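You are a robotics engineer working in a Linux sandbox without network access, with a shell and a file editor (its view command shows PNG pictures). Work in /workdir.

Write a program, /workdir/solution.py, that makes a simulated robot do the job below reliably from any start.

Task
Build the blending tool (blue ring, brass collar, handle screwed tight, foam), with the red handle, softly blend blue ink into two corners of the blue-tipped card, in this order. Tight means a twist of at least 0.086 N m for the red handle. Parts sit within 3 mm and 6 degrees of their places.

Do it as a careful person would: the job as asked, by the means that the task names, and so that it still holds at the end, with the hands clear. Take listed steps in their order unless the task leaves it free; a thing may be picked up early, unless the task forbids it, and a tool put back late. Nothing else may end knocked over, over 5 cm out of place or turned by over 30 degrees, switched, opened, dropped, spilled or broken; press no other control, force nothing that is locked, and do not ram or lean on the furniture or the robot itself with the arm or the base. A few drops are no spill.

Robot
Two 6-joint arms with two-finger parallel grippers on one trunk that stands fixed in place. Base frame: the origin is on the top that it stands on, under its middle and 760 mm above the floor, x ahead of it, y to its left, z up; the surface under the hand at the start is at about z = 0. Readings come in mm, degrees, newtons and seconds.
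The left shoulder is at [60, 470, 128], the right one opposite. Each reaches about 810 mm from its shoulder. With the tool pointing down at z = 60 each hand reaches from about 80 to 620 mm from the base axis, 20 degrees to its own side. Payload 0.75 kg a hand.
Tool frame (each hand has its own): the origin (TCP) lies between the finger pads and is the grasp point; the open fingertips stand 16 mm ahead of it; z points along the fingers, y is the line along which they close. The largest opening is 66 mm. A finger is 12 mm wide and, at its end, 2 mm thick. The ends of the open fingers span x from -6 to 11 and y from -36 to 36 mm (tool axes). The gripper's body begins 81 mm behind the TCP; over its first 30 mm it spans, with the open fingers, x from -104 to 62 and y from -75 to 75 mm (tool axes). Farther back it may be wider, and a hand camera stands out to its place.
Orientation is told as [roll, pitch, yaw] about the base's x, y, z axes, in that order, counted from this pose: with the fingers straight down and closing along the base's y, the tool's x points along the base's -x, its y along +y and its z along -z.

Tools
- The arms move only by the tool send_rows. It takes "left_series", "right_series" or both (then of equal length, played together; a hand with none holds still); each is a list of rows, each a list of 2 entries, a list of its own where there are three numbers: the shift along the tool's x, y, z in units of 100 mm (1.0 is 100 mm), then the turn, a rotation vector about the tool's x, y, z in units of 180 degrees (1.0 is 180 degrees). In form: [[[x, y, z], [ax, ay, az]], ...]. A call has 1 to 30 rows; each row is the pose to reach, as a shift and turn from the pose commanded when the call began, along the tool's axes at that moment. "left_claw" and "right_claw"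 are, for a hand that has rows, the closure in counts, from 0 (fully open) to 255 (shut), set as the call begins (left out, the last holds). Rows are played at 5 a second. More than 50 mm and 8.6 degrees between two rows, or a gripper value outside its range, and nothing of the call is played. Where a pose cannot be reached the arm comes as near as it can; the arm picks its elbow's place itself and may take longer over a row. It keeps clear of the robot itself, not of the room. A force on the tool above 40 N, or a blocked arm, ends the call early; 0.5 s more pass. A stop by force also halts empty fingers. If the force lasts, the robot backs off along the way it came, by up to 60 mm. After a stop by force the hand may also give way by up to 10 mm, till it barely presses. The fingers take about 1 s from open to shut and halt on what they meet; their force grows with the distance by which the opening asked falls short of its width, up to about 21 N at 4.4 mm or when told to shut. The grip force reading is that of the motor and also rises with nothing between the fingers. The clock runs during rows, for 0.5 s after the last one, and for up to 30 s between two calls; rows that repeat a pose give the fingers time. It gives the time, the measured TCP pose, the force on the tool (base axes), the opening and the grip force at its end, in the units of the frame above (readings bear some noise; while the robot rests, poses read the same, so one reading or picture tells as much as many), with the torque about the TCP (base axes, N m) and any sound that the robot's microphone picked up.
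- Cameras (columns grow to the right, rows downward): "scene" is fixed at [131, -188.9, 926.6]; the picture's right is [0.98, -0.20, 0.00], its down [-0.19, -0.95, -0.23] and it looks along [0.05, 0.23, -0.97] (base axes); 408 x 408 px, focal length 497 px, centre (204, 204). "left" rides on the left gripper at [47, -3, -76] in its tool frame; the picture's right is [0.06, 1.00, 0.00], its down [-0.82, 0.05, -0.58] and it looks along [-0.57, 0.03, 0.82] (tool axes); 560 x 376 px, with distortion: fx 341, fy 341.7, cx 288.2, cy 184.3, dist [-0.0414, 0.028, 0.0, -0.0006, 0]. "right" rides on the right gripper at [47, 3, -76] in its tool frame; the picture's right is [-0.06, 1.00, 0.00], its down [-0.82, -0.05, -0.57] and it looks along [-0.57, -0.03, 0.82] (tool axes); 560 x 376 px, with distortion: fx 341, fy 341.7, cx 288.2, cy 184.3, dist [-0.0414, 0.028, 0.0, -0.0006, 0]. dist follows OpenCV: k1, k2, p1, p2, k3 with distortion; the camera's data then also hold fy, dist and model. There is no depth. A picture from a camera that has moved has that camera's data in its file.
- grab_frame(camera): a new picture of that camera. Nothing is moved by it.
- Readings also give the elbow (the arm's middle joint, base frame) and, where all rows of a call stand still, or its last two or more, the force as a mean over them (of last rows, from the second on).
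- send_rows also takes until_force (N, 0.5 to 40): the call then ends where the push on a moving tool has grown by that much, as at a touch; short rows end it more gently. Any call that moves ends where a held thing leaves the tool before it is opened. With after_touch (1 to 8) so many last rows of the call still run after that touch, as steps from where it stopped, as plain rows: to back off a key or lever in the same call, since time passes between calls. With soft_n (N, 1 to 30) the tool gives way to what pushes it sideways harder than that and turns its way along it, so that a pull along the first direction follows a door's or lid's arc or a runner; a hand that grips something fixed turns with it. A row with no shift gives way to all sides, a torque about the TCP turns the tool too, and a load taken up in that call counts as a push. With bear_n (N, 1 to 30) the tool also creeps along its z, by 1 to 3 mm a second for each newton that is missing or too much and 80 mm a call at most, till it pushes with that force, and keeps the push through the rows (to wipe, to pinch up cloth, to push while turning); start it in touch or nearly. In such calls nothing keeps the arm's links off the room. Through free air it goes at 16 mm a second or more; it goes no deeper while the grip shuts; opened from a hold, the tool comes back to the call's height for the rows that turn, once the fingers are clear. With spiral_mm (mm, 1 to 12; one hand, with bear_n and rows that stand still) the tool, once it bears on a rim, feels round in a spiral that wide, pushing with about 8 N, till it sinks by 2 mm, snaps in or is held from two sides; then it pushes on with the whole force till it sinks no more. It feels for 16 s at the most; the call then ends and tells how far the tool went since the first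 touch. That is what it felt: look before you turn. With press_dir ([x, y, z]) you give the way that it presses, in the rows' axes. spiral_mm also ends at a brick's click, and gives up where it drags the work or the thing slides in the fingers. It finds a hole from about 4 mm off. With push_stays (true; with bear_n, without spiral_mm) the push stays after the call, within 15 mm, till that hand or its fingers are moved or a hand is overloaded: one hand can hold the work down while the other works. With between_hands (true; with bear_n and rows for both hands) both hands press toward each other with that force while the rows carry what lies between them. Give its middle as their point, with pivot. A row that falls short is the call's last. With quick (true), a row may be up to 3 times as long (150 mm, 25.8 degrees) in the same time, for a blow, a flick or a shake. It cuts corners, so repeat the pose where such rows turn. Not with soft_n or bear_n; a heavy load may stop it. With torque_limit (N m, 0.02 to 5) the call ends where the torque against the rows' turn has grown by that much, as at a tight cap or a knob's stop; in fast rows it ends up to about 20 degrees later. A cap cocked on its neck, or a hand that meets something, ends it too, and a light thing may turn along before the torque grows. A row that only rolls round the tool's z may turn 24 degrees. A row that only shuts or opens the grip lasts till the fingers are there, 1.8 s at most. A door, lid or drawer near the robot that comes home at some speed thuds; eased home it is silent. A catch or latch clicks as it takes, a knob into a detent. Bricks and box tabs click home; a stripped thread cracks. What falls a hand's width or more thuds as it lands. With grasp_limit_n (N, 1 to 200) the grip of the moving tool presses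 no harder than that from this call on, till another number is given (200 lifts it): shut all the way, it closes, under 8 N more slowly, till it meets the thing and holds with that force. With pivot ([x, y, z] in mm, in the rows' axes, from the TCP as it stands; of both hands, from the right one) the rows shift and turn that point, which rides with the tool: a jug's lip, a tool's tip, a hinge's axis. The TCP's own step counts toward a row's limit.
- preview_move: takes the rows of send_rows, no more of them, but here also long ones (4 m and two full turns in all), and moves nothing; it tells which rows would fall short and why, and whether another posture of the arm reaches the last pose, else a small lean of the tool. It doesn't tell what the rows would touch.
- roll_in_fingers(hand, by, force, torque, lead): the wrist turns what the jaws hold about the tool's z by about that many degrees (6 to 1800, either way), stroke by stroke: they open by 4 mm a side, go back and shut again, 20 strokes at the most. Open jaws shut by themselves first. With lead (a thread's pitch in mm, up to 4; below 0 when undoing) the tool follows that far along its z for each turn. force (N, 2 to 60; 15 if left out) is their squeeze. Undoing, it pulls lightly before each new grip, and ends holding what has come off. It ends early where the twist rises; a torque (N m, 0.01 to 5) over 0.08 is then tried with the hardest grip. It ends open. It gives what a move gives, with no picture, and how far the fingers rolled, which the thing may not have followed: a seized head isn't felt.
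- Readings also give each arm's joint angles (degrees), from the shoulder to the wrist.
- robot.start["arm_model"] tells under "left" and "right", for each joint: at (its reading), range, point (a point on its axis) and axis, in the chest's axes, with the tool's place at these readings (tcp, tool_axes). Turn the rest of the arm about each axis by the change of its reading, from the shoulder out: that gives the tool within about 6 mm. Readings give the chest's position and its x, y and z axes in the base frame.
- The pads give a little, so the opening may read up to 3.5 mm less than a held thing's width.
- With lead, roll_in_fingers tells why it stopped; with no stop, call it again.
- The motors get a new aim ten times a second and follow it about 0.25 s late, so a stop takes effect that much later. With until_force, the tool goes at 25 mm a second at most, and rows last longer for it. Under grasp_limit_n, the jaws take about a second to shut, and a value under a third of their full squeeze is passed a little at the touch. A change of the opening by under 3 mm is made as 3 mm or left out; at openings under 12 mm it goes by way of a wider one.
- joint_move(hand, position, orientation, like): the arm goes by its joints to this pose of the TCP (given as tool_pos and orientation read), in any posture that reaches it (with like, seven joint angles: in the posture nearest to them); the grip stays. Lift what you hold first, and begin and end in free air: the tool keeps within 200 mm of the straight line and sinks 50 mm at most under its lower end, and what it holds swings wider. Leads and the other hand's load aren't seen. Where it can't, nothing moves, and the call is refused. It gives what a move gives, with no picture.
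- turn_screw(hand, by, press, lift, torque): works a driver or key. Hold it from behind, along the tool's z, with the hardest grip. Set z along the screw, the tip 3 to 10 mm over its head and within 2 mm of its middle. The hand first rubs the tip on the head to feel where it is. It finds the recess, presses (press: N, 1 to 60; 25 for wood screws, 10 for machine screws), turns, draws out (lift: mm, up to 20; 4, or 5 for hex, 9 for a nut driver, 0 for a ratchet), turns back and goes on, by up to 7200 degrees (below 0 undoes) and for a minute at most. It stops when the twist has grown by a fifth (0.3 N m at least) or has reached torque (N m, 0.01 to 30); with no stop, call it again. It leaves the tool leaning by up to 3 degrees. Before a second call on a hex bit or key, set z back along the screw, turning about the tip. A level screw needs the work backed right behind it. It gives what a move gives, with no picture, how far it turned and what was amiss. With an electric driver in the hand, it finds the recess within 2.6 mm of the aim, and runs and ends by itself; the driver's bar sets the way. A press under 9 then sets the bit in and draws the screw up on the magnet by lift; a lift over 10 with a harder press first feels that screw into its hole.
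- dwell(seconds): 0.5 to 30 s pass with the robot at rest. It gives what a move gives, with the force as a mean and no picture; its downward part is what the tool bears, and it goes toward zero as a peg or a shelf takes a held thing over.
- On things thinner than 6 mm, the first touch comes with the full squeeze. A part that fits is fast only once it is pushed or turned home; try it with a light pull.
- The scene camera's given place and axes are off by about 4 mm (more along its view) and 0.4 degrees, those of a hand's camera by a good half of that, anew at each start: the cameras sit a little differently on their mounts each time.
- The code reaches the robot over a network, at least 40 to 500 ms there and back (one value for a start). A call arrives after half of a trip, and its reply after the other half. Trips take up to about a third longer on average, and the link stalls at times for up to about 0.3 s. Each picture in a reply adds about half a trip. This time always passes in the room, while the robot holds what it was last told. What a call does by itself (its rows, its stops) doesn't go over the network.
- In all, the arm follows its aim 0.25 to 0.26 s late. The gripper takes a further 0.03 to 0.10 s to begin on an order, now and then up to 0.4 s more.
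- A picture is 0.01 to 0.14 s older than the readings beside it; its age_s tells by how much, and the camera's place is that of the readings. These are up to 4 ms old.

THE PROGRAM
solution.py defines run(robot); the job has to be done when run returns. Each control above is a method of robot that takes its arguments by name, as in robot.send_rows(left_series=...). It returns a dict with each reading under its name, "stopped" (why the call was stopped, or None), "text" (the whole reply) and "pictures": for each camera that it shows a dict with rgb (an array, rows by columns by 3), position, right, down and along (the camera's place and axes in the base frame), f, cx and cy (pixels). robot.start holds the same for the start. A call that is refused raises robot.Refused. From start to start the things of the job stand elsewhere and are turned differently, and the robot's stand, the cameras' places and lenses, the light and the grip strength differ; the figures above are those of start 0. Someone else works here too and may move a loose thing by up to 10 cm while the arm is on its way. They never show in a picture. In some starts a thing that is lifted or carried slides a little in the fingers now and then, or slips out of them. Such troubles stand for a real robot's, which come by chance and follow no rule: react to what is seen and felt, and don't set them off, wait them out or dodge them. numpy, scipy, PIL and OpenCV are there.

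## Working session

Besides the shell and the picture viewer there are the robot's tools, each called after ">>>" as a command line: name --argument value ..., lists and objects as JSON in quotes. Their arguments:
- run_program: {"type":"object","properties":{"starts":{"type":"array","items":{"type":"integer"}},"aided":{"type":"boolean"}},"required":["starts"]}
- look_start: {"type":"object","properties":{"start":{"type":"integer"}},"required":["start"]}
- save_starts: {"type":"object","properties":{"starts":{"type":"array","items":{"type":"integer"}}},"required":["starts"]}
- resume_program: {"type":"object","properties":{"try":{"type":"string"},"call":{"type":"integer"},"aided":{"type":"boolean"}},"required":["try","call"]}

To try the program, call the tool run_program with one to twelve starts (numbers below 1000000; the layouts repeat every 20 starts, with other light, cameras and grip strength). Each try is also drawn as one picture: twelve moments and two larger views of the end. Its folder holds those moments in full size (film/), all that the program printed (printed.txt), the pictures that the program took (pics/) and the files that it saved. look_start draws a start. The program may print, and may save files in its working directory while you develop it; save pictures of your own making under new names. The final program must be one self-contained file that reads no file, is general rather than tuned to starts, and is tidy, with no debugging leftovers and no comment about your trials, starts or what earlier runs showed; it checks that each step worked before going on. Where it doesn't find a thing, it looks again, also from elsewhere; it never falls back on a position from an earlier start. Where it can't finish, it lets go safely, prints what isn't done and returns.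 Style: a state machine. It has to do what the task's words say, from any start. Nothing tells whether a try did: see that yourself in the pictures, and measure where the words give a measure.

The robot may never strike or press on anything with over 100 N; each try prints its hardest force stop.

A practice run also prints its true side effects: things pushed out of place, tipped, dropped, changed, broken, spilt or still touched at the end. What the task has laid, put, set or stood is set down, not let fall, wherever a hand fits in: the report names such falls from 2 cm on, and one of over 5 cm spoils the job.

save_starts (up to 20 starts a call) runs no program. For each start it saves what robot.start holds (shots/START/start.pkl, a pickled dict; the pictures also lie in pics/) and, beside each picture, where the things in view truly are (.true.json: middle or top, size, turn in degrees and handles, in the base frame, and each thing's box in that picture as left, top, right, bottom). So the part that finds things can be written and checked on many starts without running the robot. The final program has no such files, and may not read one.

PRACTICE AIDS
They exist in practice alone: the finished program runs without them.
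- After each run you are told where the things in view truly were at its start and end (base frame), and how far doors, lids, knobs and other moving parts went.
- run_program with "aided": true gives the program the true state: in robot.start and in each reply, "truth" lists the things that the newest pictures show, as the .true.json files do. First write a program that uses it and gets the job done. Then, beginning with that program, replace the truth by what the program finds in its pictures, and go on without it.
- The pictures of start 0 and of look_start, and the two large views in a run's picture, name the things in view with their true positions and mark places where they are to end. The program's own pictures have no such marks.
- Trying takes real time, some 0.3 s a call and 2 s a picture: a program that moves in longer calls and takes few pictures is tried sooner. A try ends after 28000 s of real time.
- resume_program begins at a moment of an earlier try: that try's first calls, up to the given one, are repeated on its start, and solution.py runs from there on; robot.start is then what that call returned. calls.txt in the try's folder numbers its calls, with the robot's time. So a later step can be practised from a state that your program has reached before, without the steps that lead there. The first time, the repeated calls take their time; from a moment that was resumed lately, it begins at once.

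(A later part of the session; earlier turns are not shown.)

View /workdir/runs/046_start44/film.png

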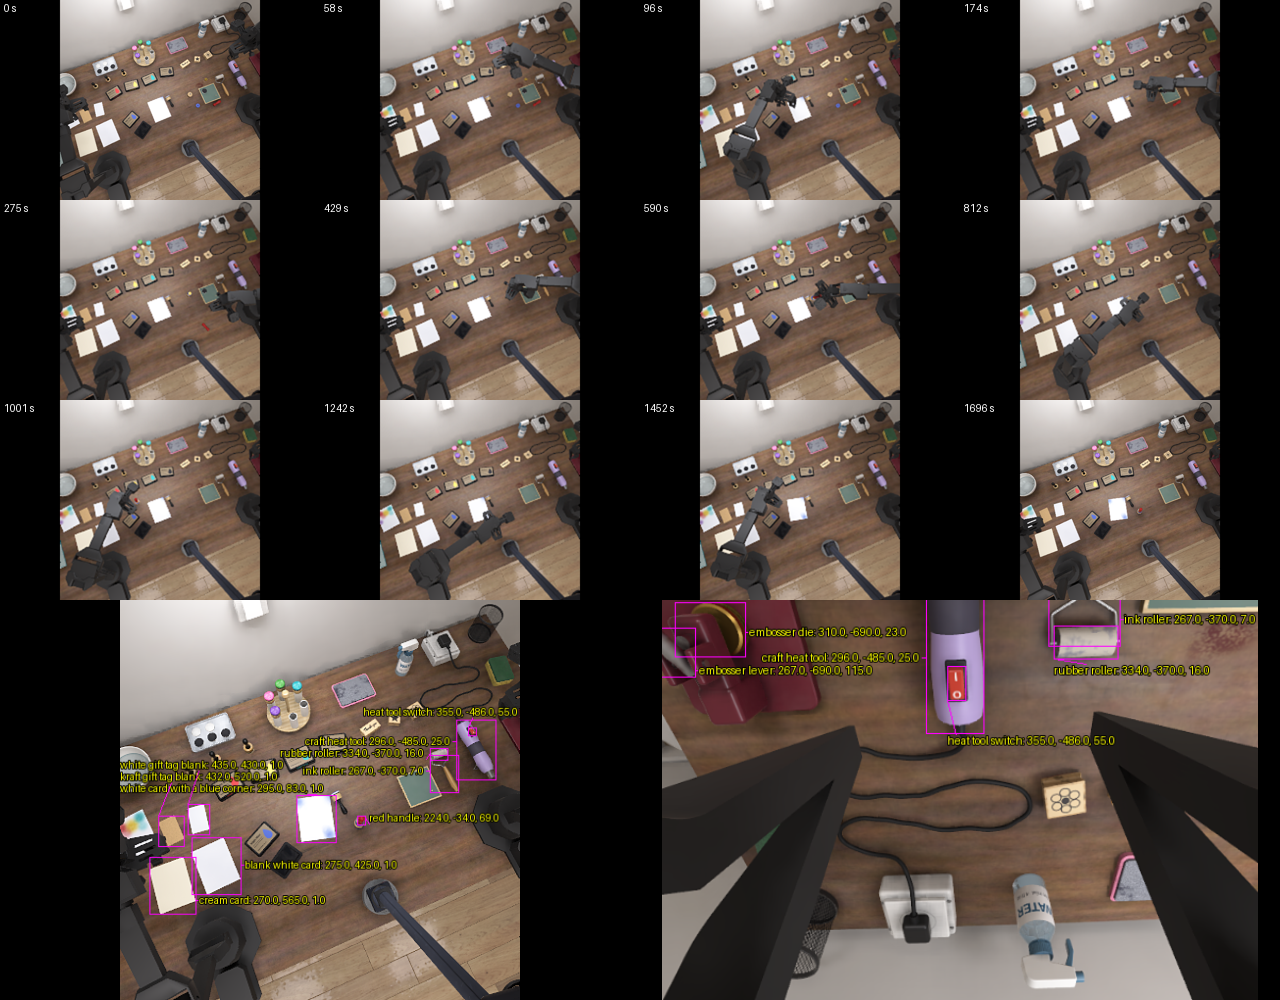

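```bash
cd /workdir && wc -l src/*.py dev/ck.py
```

```text
   133 src/10_geom.py
   258 src/20_arm.py
    25 src/25_body.py
   221 src/30_calib.py
   246 src/40_fit.py
   118 src/45_parts.py
   164 src/50_room.py
   314 src/60_hand.py
    51 src/70_grasp.py
    36 src/75_patch.py
   594 src/80_job.py
    86 dev/ck.py
  2246 total
```

```bash
cd /workdir && cat src/80_job.py
```

```text
# ---------------------------------------------------------------- the job

class State(enum.Enum):
    CALIBRATE = "measuring the arms"
    SURVEY = "finding the things"
    INSPECT = "checking the tool"
    RING = "the blue ring"
    COLLAR = "the brass collar"
    STAND = "standing the handle up"
    SCREW = "screwing the handle on"
    TIGHTEN = "tightening the handle"
    FOAM = "the foam"
    HAND_OVER = "passing the tool to the left hand"
    INK = "inking the foam"
    BLEND = "blending two corners"
    PUT_AWAY = "putting the tool down"
    DONE = "done"
    GIVE_UP = "giving up"


class Job:
    """The state machine. Each state is a method of the same name that returns the next state."""
    MOST_FAILURES, MOST_VISITS = 7, 45
    # Where to aim beside the stud's middle (tool x and y), attempt by attempt.
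    STUD_NUDGES = [(0, 0), (0, 0), (0.8, 0), (-0.8, 0), (0, 0.7), (0, -0.7), (1.6, 0), (-1.6, 0)]
    # Yaw, lean, sideways tip and distance of the calibration's views, for the right hand.
    CALIBRATION_VIEWS = [(0, -10, 0, 230), (30, 0, 0, 220), (-45, -15, 0, 220), (105, 5, 0, 225), (-75, -15, 0, 210),
                         (45, -10, 28, 230), (55, 0, -28, 240), (0, 25, 0, 260)]
    # Place and yaw of the views over each hand's side of the table, and of further ones for a wider search.
    SURVEY_VIEWS = {"right": [(290, 10, -85), (150, -135, 0), (290, -290, 90), (430, -135, 180)],
                    "left": [(290, 50, 80), (170, 230, 0), (280, 400, -90)]}
    WIDER_VIEWS = {"right": [(300, -200, -90), (290, -330, 0), (290, -100, 20), (300, -60, 130), (280, -260, 170)],
                   "left": [(300, 250, 90), (290, 300, 0), (290, 100, -20), (300, 60, -130), (300, 260, -170)]}

    def __init__(self, robot):
        self.robot, self.room = robot, Room()
        self.left, self.right = Hand(robot, "left", self.room), Hand(robot, "right", self.room)
        self.calibration = Calibration([self.left, self.right])
        self.state, self.failures, self.visits = State.CALIBRATE, collections.Counter(), collections.Counter()
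        self.overview = {}
        self.stack, self.tight, self.blue_corner = HEAD, False, None
        self.patches, self.firm_grip, self.depth, self.rounds_since_ink = None, None, 2.4, math.inf

    def run(self):
        while self.state not in (State.DONE, State.GIVE_UP):
            mark(self)
            self.visits[self.state] += 1
            try:
                if self.visits[self.state] > self.MOST_VISITS:
                    raise Trouble("it makes no headway")
                self.state = getattr(self, self.state.name.lower())()
            except (Trouble, self.robot.Refused) as trouble:
                print(f"Trouble with {self.state.value}: {trouble}")
                self.state = self.recover()
        self.finish()

    def recover(self):
        """Empty and raise the hands, and tell where to go on."""
        self.failures[self.state] += 1
        if not self.secure() or self.failures[self.state] >= self.MOST_FAILURES or self.visits[self.state] > self.MOST_VISITS:
            return State.GIVE_UP
        return self.state if self.state in (State.CALIBRATE, State.SURVEY) else State.INSPECT

    def secure(self):
        for _ in range(4):
            try:
                for hand in sorted((self.left, self.right), key=lambda hand: hand.grip is not None):
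                    self.empty(hand)
                return True
            except (Trouble, self.robot.Refused) as trouble:
                print(f"Trouble with emptying the hands: {trouble}")
        return False

    def empty(self, hand):
        hand.read(self.robot.dwell(seconds=0.5))
        if hand.grip and hand.width < hand.grip.width / 2:
            self.room.fits[hand.grip.part] = Fit(at_height(hand.pose()[0], 0))
            hand.grip = None
        if hand.grip:
            self.use(hand).lift(30)
            hand.put_down(unsure=35.0 if hand.grip.part.shape.height > 50 else 8.0)
        elif not hand.parked:
            hand.open(max(34.0, hand.width + 10))
            if hand.pose()[0][2] < 150:
                hand.back_off(50)

    def finish(self):
        for hand in (self.left, self.right):
            try:
                hand.park()
            except (Trouble, self.robot.Refused) as trouble:
                print(f"Could not park the {hand.hand} hand: {trouble}")
        step = STACKS.index(self.stack)
        steps = {"the blue ring": step >= 1, "the brass collar": step >= 2, "the red handle, screwed tight": self.tight,
                 "the foam": step >= 4, "two blended corners": self.patches == [],
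                 "standing the tool on the table": self.state is State.DONE}
        missing = [name for name, done in steps.items() if not done]
        print("Not done: " + "; ".join(missing) if missing else "The job is done.")

    # ------------------------------------------------------------ finding things

    def use(self, hand):
        """Make room for one hand by parking the other."""
        (self.left if hand is self.right else self.right).park()
        return hand

    def look_around(self, hand, places):
        self.use(hand)
        if not hand.grip and hand.width < 60:
            hand.open(66)
        shots = []
        for x, y, yaw in places:
            hand.travel(hand.within_reach(np.array([x, y, 220.0]), tool_pose(yaw, -10)), tool_pose(yaw, -10))
            shots.append(hand.shoot())
        return shots

    def nearest_hand(self, point):
        return self.right if norm((point - self.right.shoulder)[:2]) < 590 else self.left

    def examine(self, parts, point, attempt=0, hand=None):
        """Look closely at a place; the one of these parts that lies near it, with its fit, or None."""
        hand = self.use(hand or self.nearest_hand(point))
        if not hand.grip and hand.width < 50:
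            hand.open(66)
        shots = hand.look_at(point, max(part.shape.height for part in parts), attempt)
        found = [(fit, part) for part in parts for fit in part.find(shots, point, 120)[:1]]
        fit, part = max(found, key=lambda entry: entry[0].support, default=(Fit(point), None))
        trace("examine", point, [(part.name, fit.foot, round(fit.tilt), round(float(fit.support), 2)) for fit, part in found], fits=part and (shots, part, fit))
        if fit.support < 0.4:
            return None
        for other in parts:
            self.room.fits.pop(other, None)
        self.room.note(part, fit)
        return part, fit

    def locate(self, parts, hand=None):
        """Find one of these parts: first where it was last, then all over the table."""
        known = [part.middle(self.room.fits[part]) for part in parts if part in self.room.fits]
        searches = [(self.right, self.SURVEY_VIEWS), (self.left, self.SURVEY_VIEWS),
                    (self.right, self.WIDER_VIEWS), (self.left, self.WIDER_VIEWS)]
        for attempt in range(len(searches) + 1):
            for point in known:
                for again in range(3):
                    found = self.examine(parts, point, attempt + again, hand)
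                    if not found:
                        break
                    part, fit = found
                    if fit.support > 0.55 and norm((part.middle(fit) - point)[:2]) < 25:
                        return found
                    point = part.middle(fit)
            if attempt < len(searches) and hand in (None, searches[attempt][0]):
                searcher, views = searches[attempt]
                shots = self.look_around(searcher, views[searcher.hand])
                fits = [(fit.support, part.middle(fit)) for part in parts for fit in part.find(shots, WORK_MIDDLE, 700)[:2]]
                known = [point for support, point in sorted(fits, key=lambda entry: -entry[0])[:2] if support > 0.3]
        raise Trouble(f"the {parts[0].name} is not to be found")

    def find_slab(self, slab, shots):
        """Enter the place of a slab if the shots show it; of several cards, the one with a blue corner."""
        places = slab.find(shots)
        if slab is CARD:
            tints = {place: np.nan_to_num(corner_tints(shots, place)).max() for place in places}
            places = sorted((place for place in places if tints[place] > 0.06), key=tints.get, reverse=True)
        if places:
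            place, before = places[0], self.room.places.get(slab, places[0])
            self.room.note_slab(Place(slab, place.centre, place.yaw + 180 * (place.axes[0] @ before.axes[0] < 0)))
        return bool(places)

    def watch(self, slab, point, attempt=0):
        """Shots of the card or the pad around a point; None if it had gone and was found elsewhere."""
        shots = self.use(self.left).look_at(point, 0, attempt)
        place = slab.track(shots, self.room.places[slab])
        trace("watch", slab.name, place.centre, place.yaw, place.support, fits=(shots, slab, place))
        if place.support > 0.5:
            self.room.note_slab(place)
            return shots
        for views in (self.SURVEY_VIEWS, self.WIDER_VIEWS):
            shots += self.look_around(self.left, views["left"])
            if self.find_slab(slab, shots):
                return None
        raise Trouble(f"the {slab.name} is not to be found")

    # ------------------------------------------------------------ the states

    def calibrate(self):
        """Fit each arm's errors to the grain of the table, and bring both arms into one frame."""
        shift = 25.0 * self.failures[State.CALIBRATE]
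        for hand in (self.right, self.left):
            self.use(hand)
            agreed = []
            for yaw, lean, tip, distance in self.CALIBRATION_VIEWS:
                yaw, tip = -hand.side * yaw, -hand.side * tip
                R = turn(heading(yaw) * math.radians(tip)) @ tool_pose(yaw, lean)
                hand.move(hand.view_pose(np.array([270, (60 + shift) * hand.side, 0]), R, distance, 22), R)
                agreed.append(self.calibration.add(View(hand.snap(), hand, hand.q.copy())))
            self.overview[hand.hand] = []
            for x, y, yaw in self.SURVEY_VIEWS[hand.hand]:
                hand.move([x, y, 220], tool_pose(yaw, -10))
                self.overview[hand.hand].append(View(hand.snap(), hand, hand.q.copy()))
                agreed.append(self.calibration.add(self.overview[hand.hand][-1]))
            trace(hand.hand, np.array(agreed, int), np.degrees(hand.error[6:12]))
            if sum(agreed) < 8:
                raise Trouble(f"the {hand.hand} camera's views do not agree")
        if not self.calibration.join():
            raise Trouble("the two cameras' views do not agree")
        return State.SURVEY

    def survey(self):
        """Chart the table, and note roughly where the job's things lie."""
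        shots = {hand: [Shot(view.picture, view.arm, view.q, 66) for view in views] for hand, views in self.overview.items()}
        everything = [Shot(view.picture, view.arm, view.q, 66) for view in self.calibration.views]
        self.room.chart(everything)
        for slab, hand in ((FELT, self.right), (CARD, self.left), (PAD, self.left)):
            if not self.find_slab(slab, shots[hand.hand]):
                shots[hand.hand] += self.look_around(hand, self.WIDER_VIEWS[hand.hand])
                self.room.chart(everything + shots["left"] + shots["right"])
                if not self.find_slab(slab, shots[hand.hand]):
                    raise Trouble(f"the {slab.name} is not to be found")
        for place in list(self.room.places.values()):
            self.room.note_slab(place)
        self.blue_corner = np.nanargmax(corner_tints(shots["left"], self.room.places[CARD]))
        for part in (HEAD, RING, COLLAR, HANDLE, FOAM):
            for fit in part.find(shots["right"], WORK_MIDDLE, 700)[:1]:
                self.room.note(part, fit)
        trace({part.name: fit.foot for part, fit in self.room.fits.items()})
        self.calibration = self.overview = None
        return State.INSPECT

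    def inspect(self):
        """See how far the tool is built, and go on from there."""
        step = STACKS.index(self.stack)
        self.stack, fit = self.locate(STACKS[3:] if self.tight else STACKS[max(step - 1, 0):min(step + 2, 4)])
        if fit.tilt > 1:
            self.stand_up(self.stack, fit)
            return State.INSPECT
        if self.stack is WITH_HANDLE:
            return State.FOAM if self.tight else State.SCREW
        if self.stack is WITH_FOAM:
            return State.DONE if self.patches == [] else State.HAND_OVER
        return {HEAD: State.RING, WITH_RING: State.COLLAR, WITH_COLLAR: State.STAND}[self.stack]

    def ring(self):
        return self.add_washer(RING, HEAD_TOP)

    def collar(self):
        return self.add_washer(COLLAR, RING_TOP)

    def add_washer(self, part, seat):
        """Take a washer, laying it flat first if need be, and lower it over the stud."""
        hand = self.right
        for _ in range(4):
            fit = self.locate([part])[1]
            holder = self.pick(part, fit, disc_grasps(part, fit), 14.0, 2 * part.shape.radius + np.array([-4, 1]))
            if holder.grip.axis[2] > 0:
                holder.grip.foot, holder.grip.axis = holder.grip.foot + part.shape.height * holder.grip.axis, -holder.grip.axis
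            holder.lift(25)
            if holder is hand and angle_between(hand.grip.axis, -UP) < 20:
                break
            holder.put_down(also=hand)
        else:
            raise Trouble(f"the {part.name} does not lie flat")
        self.onto_stud(0.0, seat)
        self.room.fits.pop(self.stack)
        hand.let_go(hand.width + 11)
        self.stack = STACKS[STACKS.index(self.stack) + 1]
        self.room.fits[self.stack] = Fit(at_height(self.room.fits.pop(part).foot, 0))
        return State.INSPECT

    def pick(self, part, fit, options, stand_off, widths, hands=None):
        """Take a part with the first hand that has a grasp for it."""
        options = list(options)
        for hand in hands or (self.right, self.left):
            grasp = hand.choose_grasp(part, options)[1]
            trace("grasp", part.name, hand.hand, grasp and (grasp[0], grasp[1][:, 2], grasp[2]))
            if grasp:
                self.use(hand).take(part, fit, grasp, stand_off, widths)
                return hand
        raise Trouble(f"there is no room to grasp the {part.name}")

    def onto_stud(self, roll, seat):
        """Lower the part in the right hand over the stud, down to the height `seat` over the head's foot."""
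        hand, stack, R = self.right, self.room.fits[self.stack], None

        def goal(height):
            return stack.at(height) - R @ hand.grip.foot

        for nudge in self.STUD_NUDGES:
            if R is None:
                R = self.stud_axes(stack, roll)
                hand.travel(goal(STUD_TOP + 26), R)
            shot = hand.shoot()
            seen = refine(self.stack.sights([shot]), stack, (3, 2, 1.5, 1, 0.7, 0.5), (3, 0.05, 0.01))
            trace("stud", seen.foot - stack.foot, seen.support, fits=(shot, self.stack, seen))
            if seen.support < 0.45 or norm(seen.foot - stack.foot) > 4:
                stack, R = self.locate([self.stack], hand)[1], None
                continue
            self.room.fits[self.stack] = seen
            R, foot = hand.grip.upright(R), hand.grip.foot
            stack = Fit(seen.foot + R[:, :2] @ nudge)
            hand.hover(goal(STUD_TOP - 1), R, foot, above=7, tolerance=0.6)
            hand.lower(stack.at(STUD_TOP + 2)[2], foot, push=10)
            miss = hand.trim(stack.at(STUD_TOP - 1), foot, 0.35, 5)
            trace("over", miss, R.T @ (hand.locus(foot)[0] - seen.at(STUD_TOP)))
            hand.lower(stack.at(STUD_TOP - 5)[2], foot, step=1.8, push=3.5)
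            height = hand.locus(foot)[0][2] - stack.foot[2]
            trace("height", height, R.T @ (hand.locus(foot)[0] - seen.at(height)))
            if height < STUD_TOP - 3.0:
                if seat < STUD_TOP - 8:
                    hand.follow(hand.line(goal(seat + 4), R, 3), free=False)
                    hand.lower(stack.at(seat - 3)[2], foot, step=2.5, push=3.5, straight=True)
                    trace("seat", hand.locus(foot)[0] - seen.at(seat))
                return
            if height > STUD_TOP + 1:
                hand.grip.foot = foot - (height - STUD_TOP) * hand.grip.axis
            stack = seen
            hand.move(goal(STUD_TOP + 26), R, step=7)
        raise Trouble(f"the {hand.grip.part.name} does not go over the stud")

    def stud_axes(self, stack, roll):
        """The right tool's axes over the stud: roomy, and with the last joint near `roll`."""
        hand, scored = self.right, []
        for change in range(0, 181, 20):
            for angle in {roll + change, roll - change}:
                if abs(angle) < 165:
                    R = hand.grip.upright(hand.rolled(stack.at(100), tool_pose(0), angle))
                    p = stack.at(RING_TOP) - R @ hand.grip.foot
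                    scored.append((self.room.ease(hand.body(p, R), self.stack) - change / 20, R))
        return max(scored, key=lambda entry: entry[0])[1]

    def stand_up(self, part, fit):
        """Take the lying handle or tool aslant, and stand it on a free spot."""
        hand = self.pick(part, fit, lying_grasps(part, fit), 25.0, (11, 20))
        hand.lift(40)
        hand.shoot()
        hand.put_down(also=self.right if part is not WITH_FOAM else None)

    def take_upright(self, part, fit, hands):
        return self.pick(part, fit, upright_grasps(part, fit), 62.0, FERRULE_WIDTHS, hands)

    def stand(self):
        """Stand the handle up, take it again from above, and set it on the stud."""
        for _ in range(4):
            fit = self.locate([HANDLE])[1]
            if fit.tilt < 1:
                break
            self.stand_up(HANDLE, fit)
        else:
            raise Trouble("the red handle does not stand")
        hand = self.take_upright(HANDLE, fit, None)
        hand.lift(20)
        if hand is self.left:
            hand.put_down(also=self.right)
            return State.STAND
        self.onto_stud(-160.0, STUD_TOP - 5)
        return State.SCREW

    def screw(self):
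        """Turn the handle down the stud, stroke by stroke, with the head standing on the table."""
        hand, turns = self.right, 0.0
        if not hand.grip:
            self.take_upright(WITH_HANDLE, self.room.fits[WITH_HANDLE], [hand])
        self.room.fits.pop(WITH_COLLAR, None)
        self.stack = WITH_HANDLE
        while True:
            grip, hand.grip = hand.grip, None
            self.room.fits[WITH_HANDLE] = Fit(at_height(grip.fit(*hand.pose()).foot, 0))
            hand.shift(-3 * UP)
            stroke = 160 - math.degrees(hand.aim[5])
            hand.roll(stroke, 16)
            turns += stroke / 360
            self.room.fits[WITH_HANDLE] = stack = Fit(at_height(grip.fit(*hand.pose()).foot, 0))
            trace("stroke", turns, grip.fit(*hand.pose()).foot, hand.width)
            hand.relax()
            hand.open(32)
            if turns >= SCREW_TURNS:
                break
            hand.roll(-320)
            handle = Fit(stack.at(COLLAR_TOP + max(0.0, 3 - PITCH * turns)))
            R = hand.rolled(stack.at(54), tool_pose(0), -160)
            hand.close_on(HANDLE, handle, ferrule_point(HANDLE, handle, R), R, FERRULE_WIDTHS)
        hand.back_off(62)
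        return State.TIGHTEN

    def tighten(self):
        """The left hand holds the head in the air while the right one turns the handle home."""
        left, right = self.left, self.right
        fit = self.locate([WITH_HANDLE], right)[1]
        self.take_upright(WITH_HANDLE, fit, [right])
        right.lift(25)
        stayed = refine(WITH_COLLAR.sights([right.plain_shot()]), fit, (1, 0.7, 0.5), (0.5, 0.05, 0.01))
        trace("stayed", stayed.support)
        if stayed.support > 0.5:
            self.stack, self.room.fits[WITH_COLLAR] = WITH_COLLAR, stayed
            right.grip = Grip(HANDLE, Fit(right.grip.fit(*right.pose()).at(COLLAR_TOP)), right.pose(), right.width)
            raise Trouble("the handle's thread has not caught")
        right.shoot()
        holding = tool_pose(60, -60)
        up = holding[:, 0]
        R = right.rolled(MEETING + 47 * up, turn_onto(UP, up) @ tool_pose(0), -40)
        right.travel(MEETING - 9.5 * up - R @ right.grip.foot, R)
        idle = np.mean(self.twists(math.inf)[5:])
        right.roll(-75)
        self.hold_head(holding)
        for _ in range(8):
            start = right.aim[5]
            twist = np.convolve(self.twists(idle + 2 * TIGHT), np.ones(4) / 4, "valid").max() - idle
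            trace("twist", twist, right.width, left.width)
            self.tight = twist >= 1.25 * TIGHT
            if self.tight:
                break
            grip = right.grip
            right.open(30)
            right.roll(math.degrees(start - right.aim[5]))
            right.shut()
            right.grip = grip
        right.roll(-2)
        left.open(52)
        left.back_off(110)
        right.shoot()
        self.use(right).put_down(near=self.room.fits[FOAM].foot if FOAM in self.room.fits else WORK_MIDDLE, unsure=5.0)
        if not self.tight:
            raise Trouble("the twist does not rise")
        return State.INSPECT

    def twists(self, enough):
        """Roll the right wrist onward in steps, till the torque against them is enough; the torque at each."""
        readings = []
        while len(readings) < 4 or (len(readings) < 15 and np.mean(readings[-4:]) < enough):
            self.right.roll(5)
            reply = self.right.reply
            readings.append(-read_rotation(reply["right_orientation"])[:, 2] @ reply["right_moment"])
        trace(np.array(readings))
        return readings

    def hold_head(self, R):
        """Close the left fingers on the head of the tool that hangs in the right hand."""
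        left, shots = self.left, []
        left.open(52)
        left.travel(MEETING + R @ [15, 0, -110], R)
        shots.append(left.shoot())
        left.move(MEETING + R @ [0, 0, -55], R)
        shots.append(left.shoot())
        guess = self.right.grip.fit(*self.right.pose())
        starts = [Fit(guess.at(-slid) + aside * R[:, 1], guess.axis) for slid in np.arange(-4, 24, 1.5) for aside in (-3, 0, 3)]
        fit = best_fit(WITH_COLLAR.sights(shots), starts, (5, 5, 3))
        trace("head seen", R.T @ (fit.foot - guess.foot), R.T @ fit.axis, fit.support, fits=(shots, WITH_COLLAR, fit))
        if fit.support < 0.45:
            raise Trouble("the head does not hang under the handle")
        R = turn_onto(R[:, 0], fit.axis) @ R
        p = fit.at(9.5) - R @ [3, 0, 8]
        left.move(p - 26 * R[:, 2], R, step=10)
        for ahead in (13, 0):
            left.trim(p, TCP, 1.0, 2, along=R[:, 2])
            left.shift(((p - left.pose()[0]) @ R[:, 2] - ahead) * R[:, 2])
        left.trim(p, TCP, 0.6, 4, along=R[:, 2])
        left.shut()
        trace("head held", R.T @ (left.pose()[0] - p), left.width)
        if not 27 < left.width < 32:
            raise Trouble("the left fingers did not close on the head as they should")

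    def foam(self):
        """Press the head onto the foam disc, which clings to it."""
        hand, tool = self.right, self.room.fits[WITH_HANDLE]
        disc = self.locate([FOAM], hand)[1]
        self.take_upright(WITH_HANDLE, tool, [hand])
        hand.lift(20)
        for _ in range(3):
            R = self.stud_axes(disc, math.degrees(hand.q[5]))
            hand.travel(disc.at(FOAM_THICKNESS + 40) - R @ hand.grip.foot, R)
            shot = hand.shoot()
            seen = refine(FOAM.sights([shot]), disc, (3, 2, 1.5, 1, 0.7, 0.5), (1, 0.05, 0.01))
            trace("foam seen", seen.foot - disc.foot, seen.support, fits=(shot, FOAM, seen))
            if seen.support > 0.25 and norm(seen.foot - disc.foot) < 2:
                break
            disc = self.locate([FOAM], hand)[1]
        else:
            raise Trouble("the foam is not under the head")
        R, foot, top = hand.grip.upright(R), hand.grip.foot, disc.at(FOAM_THICKNESS)
        hand.hover(top - R @ foot, R, foot, above=7, tolerance=0.5, tries=4)
        hand.lower(top[2] + 1, foot, push=10)
        touched = hand.lower(top[2] - 8, foot, step=2.5, push=7.0)
        trace("foam touch", touched, hand.locus(foot)[0] - top)
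        hand.lift(30)
        del self.room.fits[FOAM]
        hand.grip = Grip(WITH_FOAM, Fit(hand.grip.fit(*hand.pose()).at(-FOAM_THICKNESS)), hand.pose(), hand.width)
        self.stack = WITH_FOAM
        hand.put_down(near=MEETING, also=self.left)
        return State.INSPECT

    def hand_over(self):
        """The left hand, which reaches the pad and the card, takes the finished tool."""
        hand = self.take_upright(WITH_FOAM, self.room.fits[WITH_FOAM], (self.left, self.right))
        hand.lift(20)
        hand.shoot()
        if hand is self.right:
            hand.put_down(near=MEETING, also=self.left)
            return State.INSPECT
        self.firm_grip = hand.grip
        return State.INK if self.rounds_since_ink == math.inf else State.BLEND

    def check_firm_grip(self):
        grip, firm = self.left.grip, self.firm_grip
        if abs(grip.foot[2] - firm.foot[2]) > 3.5 or angle_between(grip.axis, firm.axis) > 7 or grip.width < firm.width - 1:
            raise Trouble("the tool has slid in the fingers")

    def brush_axes(self, point):
        """The left tool's axes at a point, with the closing line across the way from the shoulder."""
        return self.left.grip.upright(tool_pose(bearing(point - self.left.shoulder)))

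    def ink(self):
        """Tap the foam on the pad: twice when it is fresh, later once."""
        hand = self.left
        if self.watch(PAD, self.room.places[PAD].centre) is None:
            return State.INK
        self.check_firm_grip()
        middle = at_height(self.room.places[PAD].centre, PAD.height)
        R = self.brush_axes(middle)
        hand.travel(middle + 30 * UP - R @ hand.grip.foot, R)
        for _ in range(2 if self.rounds_since_ink == math.inf else 1):
            if not hand.tap(middle - R @ hand.grip.foot, R):
                raise Trouble("the foam does not meet the pad")
        self.rounds_since_ink = 0
        return State.BLEND

    def choose_patches(self):
        """The two blank corners with the most room around them."""
        hand, card = self.left, self.room.places[CARD]
        scored = []
        for patch in (Patch(index) for index in range(4) if index != self.blue_corner):
            tip = patch.frame(card)[0]
            R = self.brush_axes(tip)
            p = tip - R @ hand.grip.foot
            scored.append((self.room.ease(hand.body(p, R), enough=20) - hand.effort((p, R)), patch))
        trace("corners", [(round(score, 1), patch.frame(card)[0]) for score, patch in scored])
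        return [patch for _, patch in sorted(scored, key=lambda entry: -entry[0])[:2]]

    def blend(self):
        """Look at the corner in work; if it is not blue enough yet, give it a round of light strokes."""
        self.patches = self.patches or self.choose_patches()
        patch = self.patches[0]
        for attempt in range(4):
            tip, inward = patch.frame(self.room.places[CARD])
            shots = self.watch(CARD, tip + 30 * inward, attempt)
            if shots is None:
                patch.home = None
                return State.BLEND
            tint = corner_tints(shots, self.room.places[CARD])[patch.index]
            trace("tint", patch.index, tint, [round(float(corner_tints([s], self.room.places[CARD])[patch.index]), 2) for s in shots], self.rounds_since_ink)
            if not np.isnan(tint):
                break
        else:
            raise Trouble("the card's corner is not to be seen")
        gain, patch.tint = (tint - patch.tint) / max(patch.strokes, 1), tint
        if patch.done:
            self.patches.pop(0)
            return State.BLEND if self.patches else State.PUT_AWAY
        self.check_firm_grip()
        if patch.strokes:
            patch.strokes, weak = 0, gain < Patch.GAINS[0]
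            if weak and self.rounds_since_ink > 1:
                return State.INK
            self.depth = np.clip(self.depth + 0.7 * weak - 0.7 * (gain > Patch.GAINS[1]), 0.5, 4.0)
        self.brush(patch)
        return State.BLEND

    def brush(self, patch):
        hand, card, spots = self.left, self.room.places[CARD], []
        R = self.brush_axes(patch.frame(card)[0])
        senses = patch.senses(card, R[:, 1])
        for _ in range(50):
            p = patch.next_spot(card) - R @ hand.grip.foot
            if min(self.room.gap(hand.body(p + along * R[:, 1], R)) for along in (-7, 7)) > 1:
                spots.append(p)
            if len(spots) == len(senses):
                break
        else:
            raise Trouble("there is no room to brush the card's corner")
        hand.brush(spots, senses, R, self.depth)
        patch.strokes = len(spots)
        self.rounds_since_ink += 1

    def put_away(self):
        self.left.put_down(near=MEETING)
        return State.INSPECT


WORK_MIDDLE, MEETING = np.array([270.0, -100.0, 0.0]), np.array([290.0, -10.0, 140.0])
SCREW_TURNS, PITCH, FERRULE_WIDTHS, TIGHT = 4.3, 0.8, (15.0, 18.5), 0.086


def run(robot):
    Job(robot).run()
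```

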